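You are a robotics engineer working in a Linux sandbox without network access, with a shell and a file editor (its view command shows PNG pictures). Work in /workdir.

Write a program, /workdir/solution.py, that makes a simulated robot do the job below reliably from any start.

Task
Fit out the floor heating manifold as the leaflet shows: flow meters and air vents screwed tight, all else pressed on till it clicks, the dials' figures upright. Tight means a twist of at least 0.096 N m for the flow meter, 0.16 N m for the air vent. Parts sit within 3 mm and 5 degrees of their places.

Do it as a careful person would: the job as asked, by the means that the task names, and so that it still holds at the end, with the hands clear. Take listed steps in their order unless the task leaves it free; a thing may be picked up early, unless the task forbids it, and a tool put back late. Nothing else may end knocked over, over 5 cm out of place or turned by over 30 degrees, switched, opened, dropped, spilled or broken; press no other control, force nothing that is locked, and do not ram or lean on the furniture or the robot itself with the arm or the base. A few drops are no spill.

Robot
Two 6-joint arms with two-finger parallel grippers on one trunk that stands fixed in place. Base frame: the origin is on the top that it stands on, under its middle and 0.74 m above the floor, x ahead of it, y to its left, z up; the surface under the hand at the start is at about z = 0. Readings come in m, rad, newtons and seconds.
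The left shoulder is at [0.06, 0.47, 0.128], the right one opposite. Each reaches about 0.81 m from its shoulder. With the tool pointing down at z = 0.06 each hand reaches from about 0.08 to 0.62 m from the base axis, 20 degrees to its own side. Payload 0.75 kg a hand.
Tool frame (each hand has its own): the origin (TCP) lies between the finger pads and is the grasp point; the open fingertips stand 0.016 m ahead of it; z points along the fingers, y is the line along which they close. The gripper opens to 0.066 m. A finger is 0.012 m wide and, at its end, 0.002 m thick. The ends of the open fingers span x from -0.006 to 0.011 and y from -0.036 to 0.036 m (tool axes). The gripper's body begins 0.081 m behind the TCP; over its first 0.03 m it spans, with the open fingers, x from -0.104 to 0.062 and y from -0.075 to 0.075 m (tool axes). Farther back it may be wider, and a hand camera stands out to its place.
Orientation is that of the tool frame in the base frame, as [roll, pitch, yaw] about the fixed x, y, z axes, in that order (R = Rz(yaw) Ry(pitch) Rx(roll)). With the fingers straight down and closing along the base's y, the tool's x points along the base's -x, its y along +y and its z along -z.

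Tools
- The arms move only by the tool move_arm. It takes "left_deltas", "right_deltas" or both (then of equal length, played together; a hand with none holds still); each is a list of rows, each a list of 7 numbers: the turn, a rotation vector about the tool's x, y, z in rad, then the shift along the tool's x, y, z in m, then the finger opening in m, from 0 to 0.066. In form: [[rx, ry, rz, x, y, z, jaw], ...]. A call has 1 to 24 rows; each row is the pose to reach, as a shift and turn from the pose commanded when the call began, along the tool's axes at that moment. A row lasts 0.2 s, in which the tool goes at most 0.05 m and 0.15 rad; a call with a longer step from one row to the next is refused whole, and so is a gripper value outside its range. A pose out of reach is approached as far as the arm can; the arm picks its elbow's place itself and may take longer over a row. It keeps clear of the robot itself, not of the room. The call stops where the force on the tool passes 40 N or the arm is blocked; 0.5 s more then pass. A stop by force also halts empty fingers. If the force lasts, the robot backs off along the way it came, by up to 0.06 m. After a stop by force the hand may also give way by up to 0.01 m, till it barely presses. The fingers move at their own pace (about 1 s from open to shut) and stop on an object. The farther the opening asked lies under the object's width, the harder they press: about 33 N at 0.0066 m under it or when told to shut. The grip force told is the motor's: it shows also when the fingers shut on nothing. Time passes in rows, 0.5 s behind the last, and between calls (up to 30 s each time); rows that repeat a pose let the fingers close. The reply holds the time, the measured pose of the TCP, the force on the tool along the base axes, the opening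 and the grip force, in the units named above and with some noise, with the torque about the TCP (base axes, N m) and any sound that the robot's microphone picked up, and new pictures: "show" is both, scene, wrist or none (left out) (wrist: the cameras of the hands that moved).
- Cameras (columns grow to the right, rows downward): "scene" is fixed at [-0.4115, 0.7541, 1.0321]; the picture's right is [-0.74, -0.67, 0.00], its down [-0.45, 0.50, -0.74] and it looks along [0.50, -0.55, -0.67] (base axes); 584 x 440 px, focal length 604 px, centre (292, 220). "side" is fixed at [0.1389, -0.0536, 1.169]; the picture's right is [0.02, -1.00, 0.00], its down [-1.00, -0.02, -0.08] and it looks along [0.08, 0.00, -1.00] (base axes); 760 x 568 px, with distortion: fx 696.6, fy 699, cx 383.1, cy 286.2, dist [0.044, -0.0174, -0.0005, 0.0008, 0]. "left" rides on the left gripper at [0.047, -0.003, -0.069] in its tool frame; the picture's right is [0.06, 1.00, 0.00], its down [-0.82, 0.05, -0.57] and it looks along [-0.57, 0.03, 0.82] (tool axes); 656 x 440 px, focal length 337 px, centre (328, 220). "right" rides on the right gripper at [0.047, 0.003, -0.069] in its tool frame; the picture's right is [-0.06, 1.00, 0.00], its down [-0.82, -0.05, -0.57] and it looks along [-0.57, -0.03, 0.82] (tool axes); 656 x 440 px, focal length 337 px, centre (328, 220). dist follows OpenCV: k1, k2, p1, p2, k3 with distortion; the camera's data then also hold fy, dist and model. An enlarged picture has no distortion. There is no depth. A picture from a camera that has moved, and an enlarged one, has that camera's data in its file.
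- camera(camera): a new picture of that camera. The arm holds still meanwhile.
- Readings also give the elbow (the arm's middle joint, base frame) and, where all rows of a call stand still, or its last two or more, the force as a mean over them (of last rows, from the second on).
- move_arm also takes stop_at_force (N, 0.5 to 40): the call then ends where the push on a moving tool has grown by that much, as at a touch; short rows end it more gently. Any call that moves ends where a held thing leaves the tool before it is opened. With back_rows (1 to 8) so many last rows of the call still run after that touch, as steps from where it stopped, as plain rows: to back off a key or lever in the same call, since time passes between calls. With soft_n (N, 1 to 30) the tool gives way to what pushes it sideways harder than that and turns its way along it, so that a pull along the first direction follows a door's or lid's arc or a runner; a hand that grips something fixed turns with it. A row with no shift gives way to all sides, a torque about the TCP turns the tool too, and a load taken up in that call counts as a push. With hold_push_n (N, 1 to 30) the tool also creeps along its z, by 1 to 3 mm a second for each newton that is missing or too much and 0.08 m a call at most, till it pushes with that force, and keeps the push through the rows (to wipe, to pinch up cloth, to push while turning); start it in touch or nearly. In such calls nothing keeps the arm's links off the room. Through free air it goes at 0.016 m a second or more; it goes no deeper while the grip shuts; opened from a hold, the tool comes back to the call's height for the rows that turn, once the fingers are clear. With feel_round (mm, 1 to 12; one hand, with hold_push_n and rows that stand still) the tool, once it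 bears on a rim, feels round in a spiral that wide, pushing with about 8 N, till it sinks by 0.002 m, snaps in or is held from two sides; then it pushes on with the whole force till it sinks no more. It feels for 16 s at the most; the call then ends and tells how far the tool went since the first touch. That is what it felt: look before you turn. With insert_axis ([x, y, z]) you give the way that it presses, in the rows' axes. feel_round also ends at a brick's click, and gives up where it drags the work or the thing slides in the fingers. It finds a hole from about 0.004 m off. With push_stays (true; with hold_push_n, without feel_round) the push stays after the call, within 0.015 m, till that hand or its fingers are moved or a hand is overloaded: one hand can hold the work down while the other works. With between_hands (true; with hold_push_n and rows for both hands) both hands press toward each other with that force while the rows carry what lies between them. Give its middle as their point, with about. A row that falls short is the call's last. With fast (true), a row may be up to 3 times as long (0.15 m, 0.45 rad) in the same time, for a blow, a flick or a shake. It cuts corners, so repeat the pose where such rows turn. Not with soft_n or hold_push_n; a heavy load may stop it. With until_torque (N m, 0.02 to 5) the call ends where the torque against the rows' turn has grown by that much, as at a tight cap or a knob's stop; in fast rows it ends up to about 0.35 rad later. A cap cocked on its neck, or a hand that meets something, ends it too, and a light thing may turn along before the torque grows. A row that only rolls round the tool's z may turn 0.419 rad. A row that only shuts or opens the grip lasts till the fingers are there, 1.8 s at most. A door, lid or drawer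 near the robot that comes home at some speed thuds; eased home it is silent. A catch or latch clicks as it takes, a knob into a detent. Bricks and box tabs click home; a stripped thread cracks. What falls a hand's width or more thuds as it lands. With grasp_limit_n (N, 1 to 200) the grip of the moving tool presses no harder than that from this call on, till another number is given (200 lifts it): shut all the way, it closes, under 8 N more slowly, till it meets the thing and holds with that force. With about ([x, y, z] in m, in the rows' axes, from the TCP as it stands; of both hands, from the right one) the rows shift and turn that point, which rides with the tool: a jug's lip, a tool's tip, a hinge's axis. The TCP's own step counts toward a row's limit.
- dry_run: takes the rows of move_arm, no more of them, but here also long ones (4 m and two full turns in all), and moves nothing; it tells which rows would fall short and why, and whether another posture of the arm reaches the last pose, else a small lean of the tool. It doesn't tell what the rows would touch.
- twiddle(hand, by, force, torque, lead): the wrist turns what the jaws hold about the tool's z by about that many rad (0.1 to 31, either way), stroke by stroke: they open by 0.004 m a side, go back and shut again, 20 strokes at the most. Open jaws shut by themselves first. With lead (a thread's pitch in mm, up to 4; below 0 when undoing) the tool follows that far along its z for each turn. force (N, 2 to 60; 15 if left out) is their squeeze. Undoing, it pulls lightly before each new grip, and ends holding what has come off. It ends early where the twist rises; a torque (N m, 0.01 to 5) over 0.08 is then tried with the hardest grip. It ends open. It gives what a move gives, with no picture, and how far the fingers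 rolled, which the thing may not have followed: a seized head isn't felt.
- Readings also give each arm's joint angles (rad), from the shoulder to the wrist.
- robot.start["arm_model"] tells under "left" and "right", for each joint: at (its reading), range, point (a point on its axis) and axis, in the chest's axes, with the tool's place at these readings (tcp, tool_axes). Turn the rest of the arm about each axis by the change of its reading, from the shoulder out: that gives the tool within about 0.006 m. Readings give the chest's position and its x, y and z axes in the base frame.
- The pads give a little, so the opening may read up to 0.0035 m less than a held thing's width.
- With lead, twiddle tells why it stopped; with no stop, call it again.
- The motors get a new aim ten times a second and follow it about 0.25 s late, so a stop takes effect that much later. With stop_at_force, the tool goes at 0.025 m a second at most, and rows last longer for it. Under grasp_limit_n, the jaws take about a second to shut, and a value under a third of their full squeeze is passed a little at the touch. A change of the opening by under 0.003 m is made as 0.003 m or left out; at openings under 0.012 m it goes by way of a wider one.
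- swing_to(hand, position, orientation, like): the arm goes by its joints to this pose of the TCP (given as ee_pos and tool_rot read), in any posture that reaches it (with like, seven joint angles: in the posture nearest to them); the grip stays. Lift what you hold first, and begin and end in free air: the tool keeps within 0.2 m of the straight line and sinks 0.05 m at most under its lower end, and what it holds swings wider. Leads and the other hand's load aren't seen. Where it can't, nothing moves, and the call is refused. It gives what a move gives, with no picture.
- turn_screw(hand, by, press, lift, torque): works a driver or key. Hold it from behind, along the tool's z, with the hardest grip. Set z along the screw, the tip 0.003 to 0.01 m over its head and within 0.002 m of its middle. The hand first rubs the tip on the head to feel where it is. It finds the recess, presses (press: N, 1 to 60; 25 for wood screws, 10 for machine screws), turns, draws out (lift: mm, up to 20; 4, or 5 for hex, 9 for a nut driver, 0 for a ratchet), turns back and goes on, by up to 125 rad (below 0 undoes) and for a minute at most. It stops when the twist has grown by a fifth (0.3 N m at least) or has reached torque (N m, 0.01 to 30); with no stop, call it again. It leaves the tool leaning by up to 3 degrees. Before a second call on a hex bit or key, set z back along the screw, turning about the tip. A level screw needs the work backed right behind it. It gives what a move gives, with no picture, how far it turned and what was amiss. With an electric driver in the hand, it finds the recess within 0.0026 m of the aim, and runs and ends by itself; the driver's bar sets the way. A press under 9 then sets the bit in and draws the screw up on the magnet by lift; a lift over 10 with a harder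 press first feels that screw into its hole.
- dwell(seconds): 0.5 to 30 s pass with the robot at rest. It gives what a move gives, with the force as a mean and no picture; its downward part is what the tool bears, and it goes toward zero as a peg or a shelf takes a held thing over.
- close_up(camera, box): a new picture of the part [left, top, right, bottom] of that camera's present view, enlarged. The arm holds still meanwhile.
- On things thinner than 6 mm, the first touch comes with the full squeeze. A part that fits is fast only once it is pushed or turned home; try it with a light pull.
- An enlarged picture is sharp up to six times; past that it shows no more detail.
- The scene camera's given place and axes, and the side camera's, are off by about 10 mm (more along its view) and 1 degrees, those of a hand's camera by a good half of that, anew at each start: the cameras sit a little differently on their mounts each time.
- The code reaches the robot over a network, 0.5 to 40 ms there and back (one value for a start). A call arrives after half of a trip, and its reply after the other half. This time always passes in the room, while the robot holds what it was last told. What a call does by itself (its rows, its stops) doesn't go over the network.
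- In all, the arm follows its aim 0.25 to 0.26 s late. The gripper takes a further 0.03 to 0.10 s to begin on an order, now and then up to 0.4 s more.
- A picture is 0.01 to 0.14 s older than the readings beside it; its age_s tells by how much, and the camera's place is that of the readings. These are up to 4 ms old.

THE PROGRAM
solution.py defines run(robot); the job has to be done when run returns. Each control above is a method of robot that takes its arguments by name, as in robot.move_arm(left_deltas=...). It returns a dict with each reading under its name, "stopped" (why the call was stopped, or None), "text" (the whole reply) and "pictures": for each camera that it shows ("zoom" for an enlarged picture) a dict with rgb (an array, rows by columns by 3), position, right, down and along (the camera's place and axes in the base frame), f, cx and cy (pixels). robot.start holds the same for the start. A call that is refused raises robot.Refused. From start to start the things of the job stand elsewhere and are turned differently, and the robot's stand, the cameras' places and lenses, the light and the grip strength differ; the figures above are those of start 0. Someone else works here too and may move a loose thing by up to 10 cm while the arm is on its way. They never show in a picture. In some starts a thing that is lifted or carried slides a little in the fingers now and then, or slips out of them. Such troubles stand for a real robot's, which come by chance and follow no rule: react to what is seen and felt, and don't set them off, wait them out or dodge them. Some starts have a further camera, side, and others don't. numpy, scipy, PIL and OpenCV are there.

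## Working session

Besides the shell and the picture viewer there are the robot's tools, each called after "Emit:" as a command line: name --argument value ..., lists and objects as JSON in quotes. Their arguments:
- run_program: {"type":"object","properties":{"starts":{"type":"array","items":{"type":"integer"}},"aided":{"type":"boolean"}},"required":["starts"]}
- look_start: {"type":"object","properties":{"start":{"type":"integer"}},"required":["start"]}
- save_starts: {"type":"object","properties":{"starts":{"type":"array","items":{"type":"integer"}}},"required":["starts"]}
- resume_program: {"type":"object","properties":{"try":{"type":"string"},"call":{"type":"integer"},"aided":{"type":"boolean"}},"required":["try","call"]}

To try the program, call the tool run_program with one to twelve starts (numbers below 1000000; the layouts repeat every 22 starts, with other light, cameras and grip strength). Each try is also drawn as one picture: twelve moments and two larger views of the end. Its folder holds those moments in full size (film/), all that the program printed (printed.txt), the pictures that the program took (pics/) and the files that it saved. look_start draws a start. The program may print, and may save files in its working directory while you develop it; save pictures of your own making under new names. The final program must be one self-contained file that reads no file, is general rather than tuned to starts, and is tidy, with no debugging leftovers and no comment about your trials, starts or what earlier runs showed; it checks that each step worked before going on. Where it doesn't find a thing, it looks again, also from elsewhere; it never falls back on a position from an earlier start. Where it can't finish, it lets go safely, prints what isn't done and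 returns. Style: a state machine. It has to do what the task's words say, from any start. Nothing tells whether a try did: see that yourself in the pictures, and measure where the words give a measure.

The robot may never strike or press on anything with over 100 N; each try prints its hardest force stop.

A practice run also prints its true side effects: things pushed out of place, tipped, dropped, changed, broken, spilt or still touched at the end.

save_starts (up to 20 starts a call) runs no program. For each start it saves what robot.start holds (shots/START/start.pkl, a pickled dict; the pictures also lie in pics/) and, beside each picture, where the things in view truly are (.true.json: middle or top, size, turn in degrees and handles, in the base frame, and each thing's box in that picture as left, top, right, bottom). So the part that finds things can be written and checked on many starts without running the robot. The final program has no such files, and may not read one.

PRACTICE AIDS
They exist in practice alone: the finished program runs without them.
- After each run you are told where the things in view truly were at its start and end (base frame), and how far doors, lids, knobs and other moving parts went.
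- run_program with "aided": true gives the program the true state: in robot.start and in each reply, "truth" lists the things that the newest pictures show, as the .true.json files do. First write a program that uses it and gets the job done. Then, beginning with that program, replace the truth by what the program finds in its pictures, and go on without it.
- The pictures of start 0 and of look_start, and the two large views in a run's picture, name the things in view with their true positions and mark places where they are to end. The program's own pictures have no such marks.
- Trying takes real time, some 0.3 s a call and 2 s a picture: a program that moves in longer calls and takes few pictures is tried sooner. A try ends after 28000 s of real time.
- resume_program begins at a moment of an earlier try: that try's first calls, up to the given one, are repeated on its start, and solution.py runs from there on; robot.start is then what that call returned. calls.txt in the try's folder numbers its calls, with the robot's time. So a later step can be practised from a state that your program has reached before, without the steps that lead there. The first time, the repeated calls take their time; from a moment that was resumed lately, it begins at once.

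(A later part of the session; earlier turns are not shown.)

Emit:
resume_program --try "032_start8" --call 210 --aided true

```text
start 8: the program ran to its end; ended at 401 s after 65 calls; force stops 0; side effects: none; picture: runs/033_start8/film.png
truly, at the start (base frame, m): flow meter middle [0.238, 0.311, 0.011], turned 151.0 degrees; locking collar middle [0.114, -0.184, 0.008], turned -118.0 degrees; adapter ring middle [0.185, -0.155, 0.006], turned 154.0 degrees; valve actuator middle [0.146, -0.337, 0.026], turned -67.0 degrees; flow meter middle [0.41, 0.203, 0.011], turned 66.0 degrees; locking collar middle [0.337, -0.435, 0.008], turned 175.0 degrees; adapter ring middle [0.155, 0.047, 0.006], turned -176.0 degrees; valve actuator middle [0.439, -0.435, 0.026], turned 141.0 degrees; flow meter middle [0.256, -0.016, 0.02], turned -153.0 degrees; locking collar middle [0.549, -0.089, 0.008], turned 109.0 degrees; adapter ring middle [0.326, -0.37, 0.006], turned 19.0 degrees; valve actuator middle [0.537, -0.24, 0.026], turned -180.0 degrees; flow meter middle [0.544, 0.359, 0.011], turned 16.0 degrees; locking collar middle [0.305, -0.289, 0.008], turned 35.0 degrees; adapter ring middle [0.192, -0.233, 0.006], turned 155.0 degrees; valve actuator middle [0.452, -0.322, 0.026], turned -47.0 degrees
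truly, at the end (base frame, m): flow meter middle [0.238, 0.311, 0.011], turned 151.0 degrees; locking collar middle [0.114, -0.184, 0.008], turned -118.0 degrees; adapter ring middle [0.185, -0.155, 0.006], turned 154.0 degrees; valve actuator middle [0.146, -0.337, 0.026], turned -67.0 degrees; flow meter middle [0.41, 0.203, 0.011], turned 66.0 degrees; locking collar middle [0.337, -0.435, 0.008], turned 175.0 degrees; adapter ring middle [0.155, 0.047, 0.006], turned -176.0 degrees; valve actuator middle [0.439, -0.435, 0.026], turned 141.0 degrees; flow meter middle [0.415, 0.005, 0.134], turned -46.0 degrees; locking collar middle [0.549, -0.089, 0.008], turned 109.0 degrees; adapter ring middle [0.326, -0.37, 0.006], turned 19.0 degrees; valve actuator middle [0.537, -0.24, 0.026], turned -180.0 degrees; flow meter middle [0.544, 0.359, 0.011], turned 16.0 degrees; locking collar middle [0.305, -0.289, 0.008], turned 35.0 degrees; adapter ring middle [0.192, -0.233, 0.006], turned 155.0 degrees; valve actuator middle [0.452, -0.322, 0.026], turned -47.0 degrees
crashed
```

```bash
cd /workdir; cut -c1-150 runs/033_start8/dev.txt | head -70
```

```text
0 #210 SCREW flow meter 2
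0 #210     strokes left lean -22 angle 100
0 #210     strokes right lean -32 angle 120
358 #213     look l 0.84 325 [-0.  -0.   0.   0.1 -0.1  0.2]
367 #219    before [(-46.0, 0.134)]
368 #221    pinched [(-46.0, 0.134)]
369 #222       turn 10 twist 0.21 z 145.2 jaw 14.4 F [ 5.7 -9.6  2.7] T [23.  7. 32.]
369 #223    yaw [(-46.0, 0.134)] lag [  1.7 -32.3  -2.1  -2.   -4.7  28.3]
370 #224       turn 10 twist -0.01 z 145.3 jaw 14.5 F [ 5.  -8.3  1.6] T [31. -7. 11.]
370 #225    yaw [(-46.0, 0.134)] lag [  2.7 -32.    0.1  -2.6  -8.1   6.1]
372 #226       turn 10 twist 0.13 z 145.3 jaw 14.3 F [ 4.5 -6.6  1.9] T [15. -4. 20.]
372 #227    yaw [(-46.0, 0.134)] lag [  0.8 -32.8   2.4  -1.3  -8.8  18.7]
373 #228       turn 10 twist 0.23 z 145.1 jaw 14.4 F [ 5.6 -7.9 -0.4] T [49. -9. 41.]
373 #229    yaw [(-46.0, 0.134)] lag [  1.3 -30.3  -3.4  -4.2  -1.8  25.9]
374 #230       turn 10 twist 0.14 z 144.8 jaw 14.7 F [ 6.  -8.1  0.7] T [ 43. -11.  28.]
374 #231    yaw [(-46.0, 0.134)] lag [  1.4 -34.2   3.4  -7.6  -6.8  20.2]
375 #232       turn 10 twist 0.10 z 145.1 jaw 14.3 F [-4.5  3.7  3.4] T [ 26. -15.  20.]
375 #233    yaw [(-46.0, 0.134)] lag [  1.7  -0.9 -11.1  -6.4  -1.4  14.8]
376 #234       turn 10 twist 0.20 z 144.9 jaw 14.4 F [-4.8  4.3  0.2] T [ 23. -28.  32.]
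376 #235    yaw [(-46.0, 0.134)] lag [  1.7  -3.8 -12.3  -7.6   2.1  28.4]
377 #236       turn 10 twist 0.15 z 144.4 jaw 14.9 F [-4.3  3.8  0.3] T [ 24. -31.  27.]
377 #237    yaw [(-46.0, 0.134)] lag [  0.6  -1.9 -17.5  -4.7   6.4  17. ]
378 #238       turn 10 twist 0.09 z 144.6 jaw 14.9 F [-4.3  3.8 -1.1] T [  2. -50.  25.]
378 #239    yaw [(-46.0, 0.134)] lag [ 3.  -6.7 -6.4 -8.9  0.7 14.9]
380 #240       turn 10 twist 0.13 z 144.6 jaw 14.5 F [-6.1  7.7 -0.2] T [  6. -46.  28.]
380 #241    yaw [(-46.0, 0.134)] lag [  2.1   1.8 -22.7  -7.8  10.7  20.7]
380 #243    relaxed [(-46.0, 0.134)]
381 #245    open [(-46.0, 0.134)]
386 #249    before [(-46.0, 0.134)]
387 #251    pinched [(-46.0, 0.134)]
388 #252       turn 10 twist 0.23 z 147.4 jaw 14.4 F [ 5.7 -8.6  0.7] T [21.  2. 33.]
388 #253    yaw [(-46.0, 0.134)] lag [  1.5 -33.    0.8  -0.4  -5.5  28.9]
389 #254       turn 10 twist 0.12 z 147.0 jaw 14.5 F [ 4.2 -8.2  3.7] T [31.  5. 25.]
389 #255    yaw [(-46.0, 0.134)] lag [  4.5 -32.5  -1.7  -8.2  -6.5  26.4]
390 #256       turn 10 twist 0.10 z 146.9 jaw 14.3 F [ 4.4 -6.9  0.6] T [23.  1. 19.]
390 #257    yaw [(-46.0, 0.134)] lag [  2.2 -27.4  -8.6  -3.5   2.3  18.1]
392 #258       turn 10 twist 0.19 z 146.9 jaw 14.5 F [ 4.9 -7.7  2.7] T [38.  4. 32.]
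392 #259    yaw [(-46.0, 0.134)] lag [  2.6 -28.2  -6.4  -7.3   0.5  36.2]
393 #260       turn 10 twist 0.12 z 146.6 jaw 14.7 F [ 4.7 -7.2 -1. ] T [ 21. -26.  25.]
393 #261    yaw [(-46.0, 0.134)] lag [  2.8 -26.7 -10.3  -9.2   6.8  20.9]
394 #262       turn 10 twist 0.07 z 147.0 jaw 14.3 F [-6.2  5.7  2. ] T [ 14. -27.  18.]
394 #263    yaw [(-46.0, 0.134)] lag [  0.6   0.2 -11.7  -2.4  -2.4  12.7]
395 #264       turn 10 twist 0.17 z 146.8 jaw 14.3 F [-5.   4.3  0.2] T [  4. -30.  28.]
395 #265    yaw [(-46.0, 0.134)] lag [  1.5  -4.9 -10.1  -6.1  -1.6  20.1]
396 #266       turn 10 twist 0.20 z 146.6 jaw 14.7 F [-3.7  3.7 -1.3] T [  6. -37.  34.]
396 #267    yaw [(-46.0, 0.134)] lag [  2.2  -2.4 -14.7  -9.5   4.9  27.2]
398 #268       turn 10 twist 0.07 z 146.5 jaw 14.4 F [-5.7  7.5  0.5] T [  2. -42.  21.]
398 #269    yaw [(-46.0, 0.134)] lag [ -0.1  -1.2 -15.7  -7.3  -1.5  13.3]
399 #270       turn 10 twist 0.16 z 146.7 jaw 14.4 F [-2.7  2.5  3. ] T [ 13. -30.  25.]
399 #271    yaw [(-46.0, 0.134)] lag [  2.   -3.  -13.2  -5.9   3.9  16.9]
400 #273    relaxed [(-46.0, 0.134)]
401 #275    open [(-46.0, 0.134)]
401 #275 Traceback (most recent call last):
  File "solution.py", line 2390, in run
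    job.run(state)
    ~~~~~~~^^^^^^^
  File "solution.py", line 1950, in run
    state = self.step(State.FINISH if count == MOST_STATES else state)
  File "solution.py", line 2377, in _step
    r = _old_step(s, state)
  File "solution.py", line 1954, in step
    return getattr(self, state.name.lower())()
           ~~~~~~~~~~~~~~~~~~~~~~~~~~~~~~~~~^^
  File "solution.py", line 2236, in screw
    done = self.stroke(strokes, point)
  File "solution.py", line 2425, in _stroke
    if _S['n']==2: raise SystemError
                   ^^^^^^^^^^^^^^^^^
SystemError
```

```bash
cd /workdir && ls -d runs/02[6-9]* runs/03*; for d in runs/028_start*; do echo "== $d"; grep "INSERT\|sink\|seated\|!!\|press " $d/dev.txt | cut -c1-120; done | head -150
```

```text
runs/026_start62
runs/027_start62
runs/028_start0
runs/028_start10
runs/028_start17
runs/028_start19
runs/028_start2
runs/028_start20
runs/028_start21
runs/028_start3
runs/028_start4
runs/028_start6
runs/028_start7
runs/028_start8
runs/029_start3
runs/029_start8
runs/030_start2
runs/030_start8
runs/031_start10
runs/031_start2
runs/031_start3
runs/031_start4
runs/031_start8
runs/032_start10
runs/032_start3
runs/032_start4
runs/032_start8
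runs/033_start8
== runs/028_start0
53 #28 !! Could not take the part: the fingers met something.
72 #44 !! Could not lay the part on the table for another grip: there is no clear way.
73 #46 !! Could not lay the part on the table for another grip: there is no clear way.
85 #56 !! Could not bring the hand over the part: there is no clear way.
106 #72 INSERT air vent on the flow bar
110 #77       sink off [ 4.7 -1.7] rim +0.0 depth -0.4 at [ 5.3 -3.9] F [ 2.5 -1.7  6.7]
116 #84       sink off [0. 0.] rim +0.4 depth 0.2 at [ 2.  -0.8] F [ 3.4 -3.6  2.4]
123 #90       sink off [0.4 1.2] rim +0.4 depth 5.7 at [-1.1 -1.5] F [  5.7 -10.5   5.3]
126 #94     seated air vent on the flow bar True 0.89 139 [ 2.  -0.5 -0.  -1.  -0.9  4.7]
185 #136     seated air vent on the flow bar True 0.71 144 [-1.3  0.7  0.   0.5 -0.4 -2.7]
189 #138 {'troute': 1, 'tfollow': 1, 'tlook': 4, 'tscan': 21, 'tnext_vantage': 0, 'tline': 0, 'tsight_held': 0, 'tchoose
== runs/028_start10
195 #133 INSERT red dial on the flow bar
203 #142       sink off [ 0. -0.] rim +0.0 depth 2.9 at [-0.3 -0.4] F [-3.4  5.   5.5]
208 #147       sink off [ 0.3 -1.3] rim +0.0 depth 2.9 at [-0.1 -0.5] F [-2.9  3.   8.2]
218 #157       sink off [-0.3  1.3] rim +0.0 depth 9.3 at [-0.3 -0.2] F [-3.1  3.5  4.5]
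219 #158       press 14 z 111.9 [-0.3 -0.3 -0.2 -0.2  0.1 -0.1] F [-1.2  1.3  6.1]
220 #159       press 26 z 111.8 [-0.1 -0.3 -0.3 -0.2  0.1 -1.4] F [ 3.9 -5.7 16.9]
222 #160       press 38 z 110.3 [ 0.2 -0.1  0.  -0.   0.1 -3.8] F [ 4.6 -6.5 21.2]
225 #164     seated red dial on the flow bar True 0.94 156 [ 0.3 -0.5 -0.  -0.1 -0.1  1.2]
283 #203 INSERT blue dial on the return bar
292 #215       sink off [0. 0.] rim +0.0 depth 0.9 at [ 1.6 -0.6] F [4.  8.  3.4]
300 #223       sink off [-1.2  0.4] rim +0.0 depth 2.2 at [ 1.4 -0.4] F [2.9 2.6 8.6]
304 #227       sink off [ 1.2 -0.4] rim +0.0 depth 0.6 at [ 1.6 -0.7] F [3.4 9.2 3.3]
312 #236       sink off [-0.2  1.3] rim +0.0 depth 5.5 at [ 1.7 -0.6] F [-0.9 -1.6  7.5]
313 #237       press 14 z 100.7 [-0.1 -0.1 -0.1 -0.3  0.1 -3.1] F [0.9 5.3 6.9]
315 #238       press 26 z 97.6 [ 0.2  0.1 -0.2 -0.2 -0.2 -0.6] F [ 2.4  3.3 14.6]
316 #239       press 38 z 97.0 [ 0.3  0.  -0.2 -0.2 -0.  -1.1] F [ 0.6 -1.3 19.2]
318 #240       press 50 z 95.9 [ 0.   0.3 -0.4 -0.1 -0.4 -4.1] F [ 2.8  5.9 28.1]
320 #244     seated blue dial on the return bar True 0.96 176 [-0.1  0.9 -0.   0.9 -0.5  1.5]
325 #246 {'troute': 1, 'tfollow': 1, 'tlook': 6, 'tscan': 24, 'tnext_vantage': 0, 'tchoose': 4, 'tline': 1, 'tsight_held
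== runs/028_start17
58 #32 INSERT flow meter 2
62 #37       sink off [ 3.2 -3.8] rim +0.0 depth -0.6 at [ 3.8 -3.9] F [1.5 0.3 7.6]
70 #46       sink off [0. 0.] rim +0.6 depth 4.5 at [ 0.9 -0.4] F [0.6 0.4 7.3]
73 #50     seated flow meter 2 True 0.91 104 [-0.   1.2  0.   0.6 -0.5  6.7]
130 #90     seated flow meter 2 True 0.96 126 [ 0.  -0.5  0.   0.3 -0.1 -0. ]
133 #92 {'troute': 0, 'tfollow': 0, 'tlook': 4, 'tscan': 16, 'tnext_vantage': 0, 'tline': 0, 'tsight_held': 0, 'tsink': 
== runs/028_start19
77 #53 INSERT red dial on the flow bar
87 #65       sink off [-0.  0.] rim +0.0 depth 6.7 at [0.7 0.4] F [-1.4 -0.7  6.7]
88 #66       press 14 z 114.5 [ 0.1 -0.2 -0.  -0.4  0.1 -1. ] F [0.3 0.7 6.1]
90 #67       press 26 z 113.5 [-0.  -0.2 -0.1 -0.4 -0.1 -1.4] F [ 4.4  7.2 17.9]
92 #68       press 38 z 112.1 [ 0.  -0.  -0.  -0.2 -0.3 -0.7] F [ 3.6  6.4 20.8]
94 #69       press 50 z 111.3 [-0.3  0.1  0.1 -0.2 -0.2 -4.4] F [ 7.7 10.3 30. ]
97 #73     seated red dial on the flow bar True 0.94 176 [-0.6  0.4  0.   0.6  0.6  1.3]
144 #110 INSERT blue dial on the return bar
153 #120       sink off [-0.  0.] rim +0.0 depth 3.9 at [0.7 0.2] F [ 0.2 -0.5  7.6]
154 #121       press 14 z 102.3 [-0.1 -0.1  0.  -0.2  0.  -2.5] F [-0.2  0.3  4.2]
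156 #122       press 26 z 99.8 [-0.  -0.1  0.1  0.2  0.1 -3.5] F [-0.2  1.3 12.5]
157 #123       press 38 z 96.3 [-0.2 -0.1  0.   0.1  0.2 -1.3] F [ 2.  -3.1 26.3]
159 #124       press 49 z 95.0 [-0.1  0.1  0.   0.2 -0.  -3.4] F [ 2.3 -2.9 28.6]
162 #128     seated blue dial on the return bar True 0.95 176 [-0.1  1.2 -0.   0.4 -0.4  1.3]
166 #130 {'troute': 0, 'tfollow': 0, 'tlook': 5, 'tscan': 17, 'tnext_vantage': 0, 'tchoose': 2, 'tline': 0, 'tsight_held
== runs/028_start2
157 #156 INSERT red dial on the flow bar
161 #161       sink off [-0.  0.] rim +0.0 depth 0.6 at [ 0.8 -0.1] F [  7.2 -10.9   2.4]
170 #171       sink off [-1.3 -0. ] rim +0.0 depth 9.1 at [ 0.6 -0.4] F [ 4.4 -6.7 11. ]
171 #172       press 14 z 112.1 [-0.1 -0.3  0.2 -0.2  0.2 -0.1] F [-0.8  2.8  2. ]
172 #173       press 26 z 112.0 [-0.3 -0.1  0.2 -0.2  0.2 -1. ] F [ 5.3 -7.7 15.5]
174 #174       press 38 z 111.0 [-0.2  0.4  0.4  0.1  0.4 -4.1] F [ 7.3 -9.9 18.7]
177 #178     seated red dial on the flow bar True 0.85 176 [ 0.2  0.9  0.   0.4 -0.2  1.3]
197 #193 INSERT blue dial on the return bar
205 #202       sink off [0. 0.] rim +0.0 depth 2.7 at [-0.6 -1.7] F [-0.1 -0.9  5.6]
210 #209       sink off [0.4 1.2] rim +0.0 depth -5.4 at [ 1.9 -0.2] F [ 0.6  1.9 13.8]
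215 #214       sink off [-0.4 -1.2] rim +0.0 depth 1.5 at [-0.3 -1.6] F [-1.4  2.1  9. ]
222 #221       sink off [1.3 0.2] rim +0.0 depth 0.6 at [-0.5 -1.5] F [ 1.  -0.5  5.7]
228 #229       sink off [-1.3 -0.2] rim +0.0 depth 1.8 at [-0.4 -1.3] F [ 0.1 -1.6  8.8]
236 #238       sink off [ 0.9 -1. ] rim +0.0 depth 5.5 at [-0.3 -1.7] F [-1.6  1.2  7.2]
237 #239       press 14 z 100.7 [-0.1 -0.1 -0.1 -0.3  0.4 -2.1] F [ 2.5 -3.2  9. ]
239 #240       press 26 z 98.6 [-0.  -0.3 -0.2 -0.3  0.2 -1.4] F [-0.2 -1.8 15.9]
240 #241       press 38 z 97.3 [ 0.1 -0.5 -0.6 -0.6  0.2 -1.1] F [ 1.4 -3.2 23.2]
242 #242       press 50 z 96.2 [ 0.3 -0.6 -0.6 -0.4  0.2 -3.8] F [ 2.6 -6.6 35. ]
245 #246     seated blue dial on the return bar True 0.93 176 [ 0.1 -0.6 -0.  -0.4 -1.4  2.2]
248 #248 {'troute': 0, 'tfollow': 1, 'tlook': 6, 'tscan': 19, 'tnext_vantage': 0, 'tchoose': 1, 'tline': 1, 'tsight_held
== runs/028_start20
76 #54 INSERT flow meter 2
82 #61       sink off [-1.7 -4.7] rim +0.0 depth -0.2 at [-0.8 -5.5] F [-0.1 -0.9  5.4]
90 #70       sink off [ 0. -0.] rim +0.2 depth 4.4 at [ 0.6 -0.3] F [-1.8  4.5  6. ]
93 #74     seated flow meter 2 True 0.93 132 [-0.2  0.   0.   0.2 -0.   5.9]
148 #113     seated flow meter 2 True 0.92 128 [ 0.2 -0.2 -0.   0.1  0.2 -0.2]
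151 #115 {'troute': 0, 'tfollow': 0, 'tlook': 4, 'tscan': 11, 'tnext_vantage': 0, 'tline': 0, 'tsight_held': 0, 'tchoose
== runs/028_start21
80 #54 INSERT flow meter 2
90 #65       sink off [2.5 4.3] rim +0.0 depth -0.0 at [2.2 3.4] F [ 0.1 -0.8  4.6]
100 #74       sink off [0. 0.] rim +0.0 depth 4.5 at [-0.3 -0.4] F [-6.9  7.7 10.8]
102 #78     seated flow meter 2 True 0.79 134 [-0.8  0.4  0.  -0.1 -0.4  5.8]
161 #120     seated flow meter 2 True 0.95 126 [ 0.2 -0.1 -0.   0.2  0.1  0.3]
218 #159 INSERT air vent on the flow bar
226 #169       sink off [-3.8 -3.2] rim +0.0 depth -0.6 at [-3.9 -3.7] F [-1.3 -0.4  9.6]
232 #176       sink off [ 0. -0.] rim +0.6 depth 0.1 at [ 0.  -0.8] F [-1.5 -1.8  5.9]
238 #183       sink off [ 0.8 -1. ] rim +0.6 depth 0.3 at [ 1.3 -0.6] F [-1.  -0.9  6.7]
246 #192       sink off [-0.8  1. ] rim +0.6 depth 5.7 at [-0.   1.4] F [ 3.9 -0.1  8.7]
248 #196     seated air vent on the flow bar True 0.71 127 [-1.3 -0.2 -0.   0.3  0.8  5.5]
304 #237     seated air vent on the flow bar True 0.67 142 [ 0.6  1.   0.  -0.2  0.3 -1.3]
306 #239 {'troute': 1, 'tfollow': 1, 'tlook': 6, 'tscan': 16, 'tnext_vantage': 0, 'tline': 0, 'tsight_held': 1, 'tchoose
== runs/028_start3
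80 #52 INSERT air vent on the flow bar
90 #64       sink off [ 4.7 -1.7] rim +0.0 depth 0.1 at [ 5.7 -2.2] F [1.2 0.4 4.3]
96 #71       sink off [0. 0.] rim -0.1 depth -0.0 at [ 1.4 -0.5] F [ 2.9 -1.3  6.1]
100 #74       sink off [0.4 1.2] rim -0.1 depth 0.0 at [0.1 1.1] F [-1.5  3.2  4.6]
107 #81       sink off [-0.4 -1.2] rim -0.1 depth 0.1 at [ 0.7 -0.8] F [2.6 0.5 7.2]
113 #88       sink off [1.3 0.2] rim -0.1 depth 0.1 at [ 2.1 -0.8] F [1.  0.1 5.1]
122 #97       sink off [-1.3 -0.2] rim -0.1 depth 5.7 at [-3.5 -1.5] F [0.5 0.4 5.5]
125 #101     seated air vent on the flow bar True 0.93 141 [ 3.  -0.2 -0.  -3.6  0.   4.4]
182 #143     seated air vent on the flow bar True 0.76 143 [-0.8 -0.2 -0.  -0.1 -0.4 -1.3]
186 #145 {'troute': 0, 'tfollow': 0, 'tlook': 4, 'tscan': 12, 'tnext_vantage': 0, 'tline': 0, 'tsight_held': 0, 'tchoose
== runs/028_start4
81 #46 INSERT flow meter 2
91 #59       sink off [ 3.9 -3.2] rim +0.0 depth 4.8 at [ 4.9 -3.4] F [1.2 1.  2.1]
99 #67       sink off [0. 0.] rim -4.8 depth 1.6 at [1.1 1.3] F [-2.4 -1.8  8.5]
107 #76       sink off [0.8 1. ] rim -4.8 depth 4.5 at [0.4 0.5] F [ -7.9 -12.   12.1]
110 #80     seated flow meter 2 True 0.91 125 [ 0.   0.2 -0.   0.4  0.   4.9]
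122 #89 !! Could not screw the part tight: the part is not in the grip.
124 #92     seated flow meter 2 True 0.86 124 [-0.8 -1.5  0.  -7.7 -2.   2.9]
130 #100 !! Could not screw the part tight: the part is not in the grip.
132 #103     seated flow meter 2 True 0.69 119 [-0.3 -2.9  0.  -6.9 -2.5  3.9]
139 #111 !! Could not screw the part tight: the part is not in the grip.
141 #114     seated flow meter 2 True 0.52 120 [ 0.1 -4.2  0.  -5.7 -2.6  6. ]
145 #118 !! Could not screw the part tight: stopped: stopped in row 2 (left hand): the force on the tool passed its limi
146 #121     seated flow meter 2 True 0.76 113 [-0.1 -2.5  0.  -6.5 -3.   3.1]
153 #130 !! Could not screw the part tight: the part is not in the grip.
156 #133     seated flow meter 2 True 0.91 122 [-0.2 -1.3  0.  -2.9 -0.1  3.8]
161 #140 !! Could not screw the part tight: the part is not in the grip.
163 #143     seated flow meter 2 True 0.88 128 [ 0.  -0.5  0.  -1.1  0.4  5. ]
167 #147 !! Could not screw the part tight: the part is not in the grip.
167 #147 {'troute': 0, 'tfollow': 0, 'tlook': 5, 'tscan': 19, 'tnext_vantage': 0, 'tline': 0, 'tchoose': 0, 'tsight_held
== runs/028_start6
71 #48 INSERT red dial on the flow bar
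77 #55       sink off [0. 0.] rim +0.0 depth 2.4 at [ 1.8 -0.3] F [ 5.2 -5.5  7.4]
84 #63       sink off [-1.3  0.2] rim +0.0 depth 2.7 at [ 1.7 -0.2] F [ 2.9 -5.1  6.9]
92 #70       sink off [ 1.3 -0.2] rim +0.0 depth 9.4 at [ 1.6 -0.3] F [-0.9 -1.1 12.9]
92 #71       press 14 z 111.8 [-0.3 -0.3 -0.1 -0.1 -0.  -0.1] F [ 1.3 -2.   9.4]
94 #72       press 26 z 111.7 [-0.2 -0.1 -0.  -0.   0.3 -0.4] F [ 3.4 -6.3 16.3]
95 #73       press 38 z 111.3 [-0.3 -0.   0.   0.1  0.3 -0.4] F [ 4.6 -6.6 19.9]
97 #74       press 50 z 110.9 [-0.3  0.4  0.2  0.3  0.3 -4.7] F [ 7.  -8.3 23.9]
100 #78     seated red dial on the flow bar True 0.89 176 [-0.1  0.8 -0.   0.7 -0.2  1. ]
112 #88 !! Could not take the part: the fingers met something.
130 #106 !! Could not lay the part on the table for another grip: there is no clear way.
132 #108 !! Could not lay the part on the table for another grip: there is no clear way.
133 #110 !! Could not lay the part on the table for another grip: there is no clear way.
162 #134 INSERT blue dial on the return bar
168 #141       sink off [0. 0.] rim +0.0 depth 8.2 at [ 0.1 -1.2] F [ 0.2 -0.4  5.6]
169 #142       press 14 z 98.0 [-0.5 -0.2  0.  -0.   0.3 -0.5] F [0.4 1.  7.1]
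170 #143       press 26 z 97.5 [-0.3 -0.   0.1  0.   0.2 -1.3] F [ 1.4 -4.2 16. ]
171 #144       press 38 z 96.3 [-0.2 -0.   0.1  0.2  0.2 -1.2] F [-1.1  1.5 20.5]
173 #145       press 50 z 95.1 [ 0.   0.   0.1  0.1  0.1 -3.8] F [ 2.8 -5.5 31.6]
176 #149     seated blue dial on the return bar True 0.91 176 [ 1.8 -0.3 -0.  -0.1 -0.5  1.4]
180 #151 {'troute': 0, 'tfollow': 0, 'tlook': 5, 'tscan': 20, 'tnext_vantage': 1, 'tchoose': 3, 'tline': 0, 'tsight_held
```

```bash
cd /workdir && for s in 4 10; do echo "== $s"; grep "INSERT\|hover\|felt\|seated\|held\|RECOVER\|SET_DOWN\|heard" runs/032_start$s/dev.txt | grep -v "!!\| ! move_arm \['stopped" | cut -c1-150; done | head -150
```

```text
== 4
61 #37     held True 0.96/0.90 49 slid [-1.7 -3.1  0.5 -4.1 -5.  -0.3] mid [-2.4 -0.6 16.3] lean 40.6 -0.2 jaw 14.2
68 #41     held True 1.00/0.90 59 slid [ 1.7  0.8 -2.7 -0.3  0.6 -3.1] mid [-2.3 -0.7 16.4] lean 40.4 -0.2 jaw 14.2
68 #41 INSERT flow meter 2
74 #46     held True 0.96/0.93 46 slid [-0.6 -0.6 -0.   0.2 -0.1  1. ] mid [-2.3 -0.7 16.4] lean 40.4 -0.3 jaw 14.2
76 #48       hover [1.7 0.4 1.9] meant [1.9 0.6 0. ]
95 #49       felt [ 5.2  5.6 -4.4] home -10.0 F [4.3 5.6 8.9] 18 s False
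95 #51     held True 0.89/0.91 45 slid [-0.6 -0.4 -0.   0.1 -0.1  0.7] mid [-2.3 -0.8 16.4] lean 40.4 -0.2 jaw 14.2
99 #54       ! move_arm ['heard: thud']
100 #56     seated flow meter 2 False 0.18 126 [-1.5 -1.8 -0.  -4.  -0.8 -1.5]
103 #60     seated flow meter 2 False 0.19 122 [-4.2 -7.1 -0.1 -4.3  2.7 -1.1]
127 #77     held True 0.86/0.85 120 slid [-0.   0.   0.  -0.   0.  -0.1] mid [ 5.2  0.3 17. ] lean -90.0 0.3 jaw 14.2
127 #77 SET_DOWN 
133 #80     held True 0.96/0.96 116 slid [-0.   0.  -0.1  0.   0.  -0. ] mid [ 5.2  0.2 17.1] lean -90.0 0.2 jaw 14.2
158 #101     held True 0.98/0.98 61 slid [-0.  -0.2  0.   0.1 -0.   0. ] mid [-4.5 -0.2 12.8] lean 71.7 -0.2 jaw 14.2
167 #105     held True 0.92/0.90 63 slid [-0.5 -0.5  0.   0.2 -0.1 -0.3] mid [-4.5 -0.1 12.7] lean 72.1 -0.2 jaw 14.2
167 #105 INSERT flow meter 2
174 #111     held True 0.90/0.87 64 slid [-0.3 -0.4  0.   0.2 -0.  -0.2] mid [-4.4 -0.1 12.8] lean 71.9 -0.2 jaw 14.2
181 #116       hover [-2.6 -1.   1.3] meant [-1.8 -0.8  0. ]
198 #117       felt [-0.7  1.  -4.4] home -10.0 F [ -4.5 -13.4  11. ] 18 s False
199 #119     held True 0.69/0.78 66 slid [-1.2 -1.1  0.   0.7 -0.5 -0.3] mid [-4.3 -0.2 12.5] lean 72.3 -0.2 jaw 14.2
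203 #124     seated flow meter 2 True 0.91 115 [ 0.2 -0.   0.  -0.1  0.2  5.1]
266 #167     seated flow meter 2 True 0.97 127 [ 0.2 -0.   0.   0.2  0.3 -0.6]
280 #180     held True 0.67/0.69 90 slid [-1.6  1.2 -0.  -5.9 -6.8 -6.5] mid [-0.6  0.1 16.3] lean -30.6 -0.1 jaw 31.0
289 #184     held True 0.73/0.73 79 slid [ 2.1  1.1 -4.   0.7  1.1 -0.6] mid [-0.6 -0.1 16.4] lean -30.7 -0.0 jaw 31.0
289 #184 INSERT locking collar 2
294 #190     held True 0.61/0.68 79 slid [ 2.4 -1.   0.   2.   2.1 -0.8] mid [-0.2  0.2 16.5] lean -30.0 0.2 jaw 31.0
301 #195       hover [2.6 1.4 4. ] meant [1.7 1.  0. ]
309 #196       ! move_arm ['the right tool went since the first touch: [-0.0025, -0.002, -0.014]', 'stopped in row 2 (right hand): it sank and bears a
309 #196 RECOVER 
311 #199     held True 0.36/0.68 88 slid [ 0.  0. -0. -0.  0.  0.] mid [-2.5 -1.2 22.8] lean -40.4 2.2 jaw 31.0
314 #203     held True 0.69/0.71 84 slid [ 0.2  1.3  0.1 -0.8 -0.4  0.2] mid [-2.4 -0.9 22.8] lean -40.5 1.9 jaw 31.0
314 #203 INSERT locking collar 2
325 #213     held True 0.58/0.66 83 slid [-2.2  2.   0.1 -1.8 -2.2  1. ] mid [-2.4 -0.9 22.8] lean -40.6 2.1 jaw 31.0
331 #218       hover [1.9 1.  3.1] meant [1.7 1.1 0. ]
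344 #219       ! move_arm ['the right tool went since the first touch: [0.0007, 0.0012, -0.0011]', 'heard: snap', 'stopped in row 2 (right hand): it s
344 #219 RECOVER 
348 #224     seated locking collar 2 True 0.81 101 [-0.6  0.9 -0.  -0.2  0.   0.3]
361 #237     held True 0.42/0.69 26 slid [ 0. -0.  0. -0.  0.  0.] mid [-25.9  -1.7  14.8] lean -100.7 -2.9 jaw 12.8
361 #237 SET_DOWN 
366 #240     held True 0.46/0.92 25 slid [ 0.  0.  0.  0.  0. -0.] mid [-26.   -0.4  15.8] lean -102.7 -1.6 jaw 12.8
385 #259     held True 0.72/0.74 100 slid [-4.6  0.9 -2.2  0.4  2.1  1.2] mid [-1.   0.1  8.3] lean 72.2 -0.3 jaw 28.6
394 #263     held True 0.60/0.71 114 slid [-1.4 -0.9 -0.1  1.1 -1.5  0.3] mid [-0.8  0.2  8.3] lean 72.1 -0.6 jaw 28.6
394 #263 INSERT air vent on the flow bar
395 #266     held True 0.60/0.64 95 slid [ 0.2  1.2 -0.  -1.3  0.2 -0.3] mid [-0.8  0.3  8.4] lean 72.0 -0.6 jaw 28.6
400 #270       hover [-1.1 -1.8  2.1] meant [-0.9 -1.8  0. ]
406 #271       ! move_arm ['the right tool went since the first touch: [-0.0007, 0.0025, -0.0058]', 'stopped in row 2 (right hand): it sank and bears 
406 #271 RECOVER 
408 #274     held True 0.59/0.67 94 slid [0.6 0.1 0.  0.2 0.5 0.3] mid [-0.9  0.1  8.2] lean 72.3 -0.8 jaw 28.6
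411 #278     held True 0.55/0.62 99 slid [-1.1 -0.8  0.   1.3 -1.3  0.4] mid [-0.9  0.1  8.3] lean 72.0 -0.8 jaw 28.6
411 #278 INSERT air vent on the flow bar
413 #281     held True 0.54/0.62 96 slid [ 0.2  1.4 -0.  -2.   0.4 -0.6] mid [-0.9  0.1  8.3] lean 72.1 -0.8 jaw 28.6
418 #286       hover [-3.3  1.4  0.3] meant [-1.7  1.   0. ]
425 #287       ! move_arm ['the right tool went since the first touch: [0.0003, -0.0007, -0.0033]', 'stopped in row 2 (right hand): it sank and bears 
425 #287 RECOVER 
426 #290     held True 0.71/0.64 94 slid [ 1.7  1.4  0.  -1.1  1.6  0.3] mid [-1.1 -0.2  7.8] lean 72.4 -0.4 jaw 28.6
429 #294     held True 0.59/0.64 94 slid [ 1.3  1.8 -0.  -2.2  1.4 -0.4] mid [-1.1 -0.2  7.8] lean 72.4 -0.4 jaw 28.6
429 #294 INSERT air vent on the flow bar
436 #301     held True 0.55/0.61 96 slid [ 0.9  2.2 -0.  -2.4  1.  -0.3] mid [-1.1 -0.   8.1] lean 72.1 -0.7 jaw 28.6
437 #302       hover [ 1.3 -1.   1.8] meant [ 1.6 -1.2  0. ]
445 #303       ! move_arm ['the right tool went since the first touch: [-0.0026, 0.0018, -0.0058]', 'stopped in row 2 (right hand): it sank and bears 
445 #303 RECOVER 
447 #306     held True 0.52/0.66 97 slid [-1.8  1.1 -4.6 -1.1 -1.9 -0.1] mid [-1. -0.  8.] lean 72.3 -0.5 jaw 28.6
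447 #306 SET_DOWN 
456 #311     held True 0.75/0.76 96 slid [ 0.   0.2  0.1  0.1 -0.1  0.3] mid [-1. -0.  8.] lean 72.4 -0.5 jaw 28.6
474 #331     held True 0.78/0.79 97 slid [ 0.   0.4  0.  -0.1 -0.   0.2] mid [ 0.8 -0.1  5.7] lean 72.7 -0.3 jaw 28.4
482 #335     held True 0.67/0.67 100 slid [-0.3 -0.3  0.   0.1 -0.2 -0.1] mid [ 0.8 -0.1  5.6] lean 73.0 -0.2 jaw 28.4
482 #335 INSERT air vent on the flow bar
487 #340     held True 0.54/0.62 95 slid [ 1.1  2.3 -0.  -3.1  1.5 -0.8] mid [ 0.9 -0.1  5.7] lean 72.8 -0.2 jaw 28.4
488 #341       hover [1.  2.2 2.3] meant [0.7 1.9 0. ]
496 #342       ! move_arm ['the right tool went since the first touch: [-0.0021, -0.0025, -0.0059]', 'stopped in row 2 (right hand): it sank and bears
496 #342 RECOVER 
498 #345     held True 0.58/0.63 95 slid [ 1.   0.5 -0.  -0.7  1.1 -0.1] mid [1.  0.1 5.7] lean 73.0 -0.0 jaw 28.4
501 #349     held True 0.52/0.67 101 slid [-0.9 -0.4 -0.   0.2 -0.8 -0.1] mid [1.  0.1 5.8] lean 72.9 -0.2 jaw 28.4
501 #349 INSERT air vent on the flow bar
502 #352     held True 0.55/0.61 96 slid [ 0.3  0.3 -0.  -0.4  0.3 -0.1] mid [1.1 0.4 6.2] lean 72.4 -0.6 jaw 28.4
506 #355       hover [ 2.1 -0.2  1.6] meant [ 2.  -0.4  0. ]
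515 #356       ! move_arm ['the right tool went since the first touch: [-0.0033, 0.0005, -0.006]', 'stopped in row 2 (right hand): it sank and bears a
515 #356 {'troute': 1, 'tfollow': 1, 'tlook': 8, 'tscan': 18, 'tchoose': 3, 'tline': 1, 'tsight_held': 2, 'tsight_seated': 0, 'tstrokes': 0} cpu 36
== 10
50 #34     held True 0.93/0.93 115 slid [ 0.1 -0.1  0.  -0.  -0.  -0. ] mid [ 9.6  0.1 13.2] lean -60.0 0.2 jaw 14.4
57 #38     held True 0.69/0.70 113 slid [-1.2 -0.   0.  -0.1 -0.7  0. ] mid [ 9.5  0.  13.3] lean -59.9 0.1 jaw 14.4
57 #38 INSERT flow meter 2
60 #42     held True 0.72/0.75 116 slid [-0.3  0.1 -0.  -0.1 -0.5 -0. ] mid [ 9.5  0.1 13.5] lean -60.0 0.2 jaw 14.4
68 #47       hover [2.8 0.8 4.9] meant [1.8 0.8 0. ]
81 #48       ! move_arm ['the left tool went since the first touch: [-0.0026, 0.0018, -0.0048]', 'stopped in row 2 (left hand): it sank and bears agai
81 #48 RECOVER 
83 #51     held True 0.64/0.75 117 slid [ 2.8 -0.4  0.1 -0.   0.2 -0.3] mid [ 9.3 -0.3 13. ] lean -60.3 0.5 jaw 14.4
85 #55     held True 0.65/0.68 116 slid [ 1.2 -0.1  0.   0.   0.4 -0.1] mid [ 9.3 -0.2 13.1] lean -60.3 0.5 jaw 14.4
85 #55 INSERT flow meter 2
88 #59     held True 0.63/0.74 118 slid [ 2.7  0.   0.  -0.1  0.  -0.3] mid [ 9.2 -0.2 13.1] lean -60.1 0.3 jaw 14.4
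92 #62       hover [0.6 1.4 2.8] meant [0.2 2.  0. ]
112 #63       felt [-0.1 -0.8 -4.4] home -10.0 F [-1.5 -2.6  5.2] 19 s False
112 #65     held True 0.52/0.62 117 slid [ 3.  -0.6  0.1  0.1  0.5 -0.3] mid [ 8.9  0.  13. ] lean -60.2 0.5 jaw 14.4
116 #70     seated flow meter 2 True 0.52 126 [-0.2 -1.1 -0.  -0.3 -0.   6.5]
193 #123     seated flow meter 2 True 0.94 127 [0.1 0.  0.  0.1 0.1 0.1]
209 #136     held True 1.00/1.00 96 slid [-0.3 -0.8 -0.   0.2 -0.1 -0.2] mid [ 1.3 -0.   9.8] lean 1.7 -0.0 jaw 31.4
214 #139     held True 0.99/0.99 96 slid [ 0.4 -0.3 -0.   0.1  0.2 -0.2] mid [ 1.3 -0.   9.9] lean 2.1 -0.0 jaw 31.4
214 #139 INSERT locking collar 2
228 #151     held True 0.60/0.63 96 slid [ 1.2  0.2 -5.9  0.2  0.5 -0.5] mid [ 1.2 -0.1  9.8] lean 1.9 -0.0 jaw 31.4
229 #152       hover [ 1.9 -1.2  3.2] meant [ 1.8 -0.9  0. ]
235 #153       ! move_arm ['the right tool went since the first touch: [-0.0028, -0.0002, -0.0143]', 'heard: snap', 'stopped in row 2 (right hand): it
235 #153 RECOVER 
239 #158     seated locking collar 2 True 0.69 100 [-2.5  2.1 -0.  -0.4 -0.3 -0.5]
257 #173     held True 0.90/0.84 112 slid [ 0.2  3.9  0.6  0.2  0.5 -3.2] mid [ 3.7 -0.1  8.4] lean -71.2 -0.1 jaw 28.8
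263 #176     held True 0.26/0.79 118 slid [-0.  0. -0.  0. -0.  0.] mid [ 2.1 -0.  13.8] lean -68.0 0.1 jaw 28.8
263 #176 INSERT air vent on the flow bar
265 #179     held True 0.81/0.84 117 slid [-0.3 -0.3  0.   0.3 -0.3 -0. ] mid [ 2.2 -0.  13.7] lean -68.0 0.1 jaw 28.8
267 #180       hover [1.1 1.5 2.6] meant [1.  1.7 0. ]
284 #181       felt [-3.7  4.8 -4.5] home -10.0 F [ 6.2 -2.1 11.9] 18 s False
285 #183     held True 0.67/0.73 112 slid [-0.6 -0.5 -0.   0.6 -0.7 -0.1] mid [ 2.4 -0.  13.5] lean -67.9 0.2 jaw 28.5
289 #188     seated air vent on the flow bar True 0.74 134 [-1.  -0.8  0.  -0.7  0.1  4.4]
350 #229     seated air vent on the flow bar True 0.78 143 [-0.9  0.1 -0.  -0.1 -0.2 -1.8]
362 #241     held True 0.98/0.96 110 slid [ 0.9  0.6 -6.3  0.   0.3 -0.3] mid [ 2.9 -0.  11. ] lean 1.5 -0.3 jaw 33.9
366 #244     held True 0.95/0.97 109 slid [-0.2 -0.5  6.3  0.   0.  -0. ] mid [ 2.9  0.  11. ] lean 1.6 -0.2 jaw 33.9
366 #244 INSERT adapter ring 2
368 #247     held True 0.93/0.93 109 slid [ 0.1 -0.1  0.  -0.  -0.   0.1] mid [ 2.9  0.  10.9] lean 1.6 -0.3 jaw 33.9
372 #251       hover [-1.7 -0.5  2.2] meant [-1.8 -0.9  0. ]
391 #252       felt [ 0.4  0.4 -9.2] home -10.4 F [-4.1 -5.1 12.1] 18 s False
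391 #254     held False 0.31/0.46 92 slid [-0.2 -2.8  6.7 -2.2 -3.5 11. ] mid [ 2.9  0.  10.9] lean 1.6 -0.3 jaw 33.9
393 #255       ! move_arm ['heard: snap']
397 #260     seated adapter ring 2 True 0.62 115 [-3.4  2.5  0.  -0.2  0.3  0.2]
412 #273     held True 0.72/0.72 214 slid [-0.  0.  0. -0. -0. -0.] mid [ 2.4 -0.   8. ] lean -0.3 0.2 jaw 42.2
417 #276     held True 0.68/0.68 214 slid [ 0.2 -0.1 -0.  -0.  -0.1  0.6] mid [2.4 0.  8.1] lean -0.3 0.3 jaw 42.2
417 #276 INSERT valve actuator 2
419 #279     held True 0.67/0.69 214 slid [ 0.1 -0.6  6.   0.  -0.1  0.7] mid [2.4 0.  8.1] lean -0.4 0.3 jaw 42.2
423 #282       hover [1.1 1.1 2.3] meant [1.2 1.6 0. ]
433 #283       ! move_arm ['the right tool went since the first touch: [0.0006, 0.0004, -0.0061]', 'stopped in row 2 (right hand): it sank and bears a
433 #283 RECOVER 
435 #286     held True 0.43/0.81 217 slid [-0. -0.  0.  0. -0.  0.] mid [ 2.  -0.   8.3] lean -9.5 -0.7 jaw 42.2
438 #290     held True 0.85/0.85 217 slid [-0.  0.  0.  0.  0. -0.] mid [ 1.9 -0.   8.3] lean -9.5 -0.7 jaw 42.2
438 #290 INSERT valve actuator 2
440 #293     held True 0.85/0.85 217 slid [-0.  0. -0.  0.  0. -0.] mid [ 1.9 -0.   8.3] lean -9.5 -0.7 jaw 42.2
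442 #295       hover [ 0.4 -2.3  3.3] meant [ 0.2 -2.   0. ]
447 #296       ! move_arm ['the right tool went since the first touch: [-0.0008, 0.0014, -0.0064]', 'stopped in row 2 (right hand): it sank and bears 
447 #296 RECOVER 
449 #299     held True 0.84/0.84 217 slid [-0.1  0.1 -0.  -0.  -0.  -0. ] mid [ 2.  -0.   8.2] lean -9.9 -0.8 jaw 42.2
452 #303     held True 0.85/0.85 217 slid [-0.1  0.1 -0.  -0.  -0.  -0. ] mid [ 1.9 -0.1  8.3] lean -9.9 -0.8 jaw 42.2
452 #303 INSERT valve actuator 2
454 #306     held True 0.85/0.85 217 slid [-0.1  0.1 -0.  -0.  -0.  -0. ] mid [ 1.9 -0.   8.3] lean -9.9 -0.7 jaw 42.2
459 #311       hover [2.9 0.1 2.6] meant [ 1.8 -0.8  0. ]
471 #312       ! move_arm ['the right tool went since the first touch: [-0.0031, -0.0008, -0.0069]', 'stopped in row 2 (right hand): it sank and bears
471 #312 RECOVER 
473 #315     held True 0.70/0.86 219 slid [ 0. -0.  0.  0. -0.  0.] mid [ 1.8 -0.1  8.1] lean -13.7 -1.2 jaw 42.2
473 #315 SET_DOWN 
482 #320     held True 0.79/0.79 219 slid [-0.   0.1  0.  -0.  -0.   0. ] mid [ 1.8 -0.1  8.1] lean -13.6 -1.1 jaw 42.2
504 #340     held True 0.71/0.71 212 slid [-0.  0.  0. -0. -0.  0.] mid [ 1.8 -0.   8. ] lean -0.0 0.3 jaw 42.2
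509 #343     held True 0.70/0.71 212 slid [ 0.4 -0.2 -0.  -0.1 -0.1  0.9] mid [ 1.8 -0.   8. ] lean -0.1 0.3 jaw 42.2
509 #343 INSERT valve actuator 2
512 #347     held True 0.72/0.71 213 slid [ 0.2 -0.6  6.  -0.  -0.2  1. ] mid [1.8 0.  8. ] lean -0.1 0.3 jaw 42.2
```

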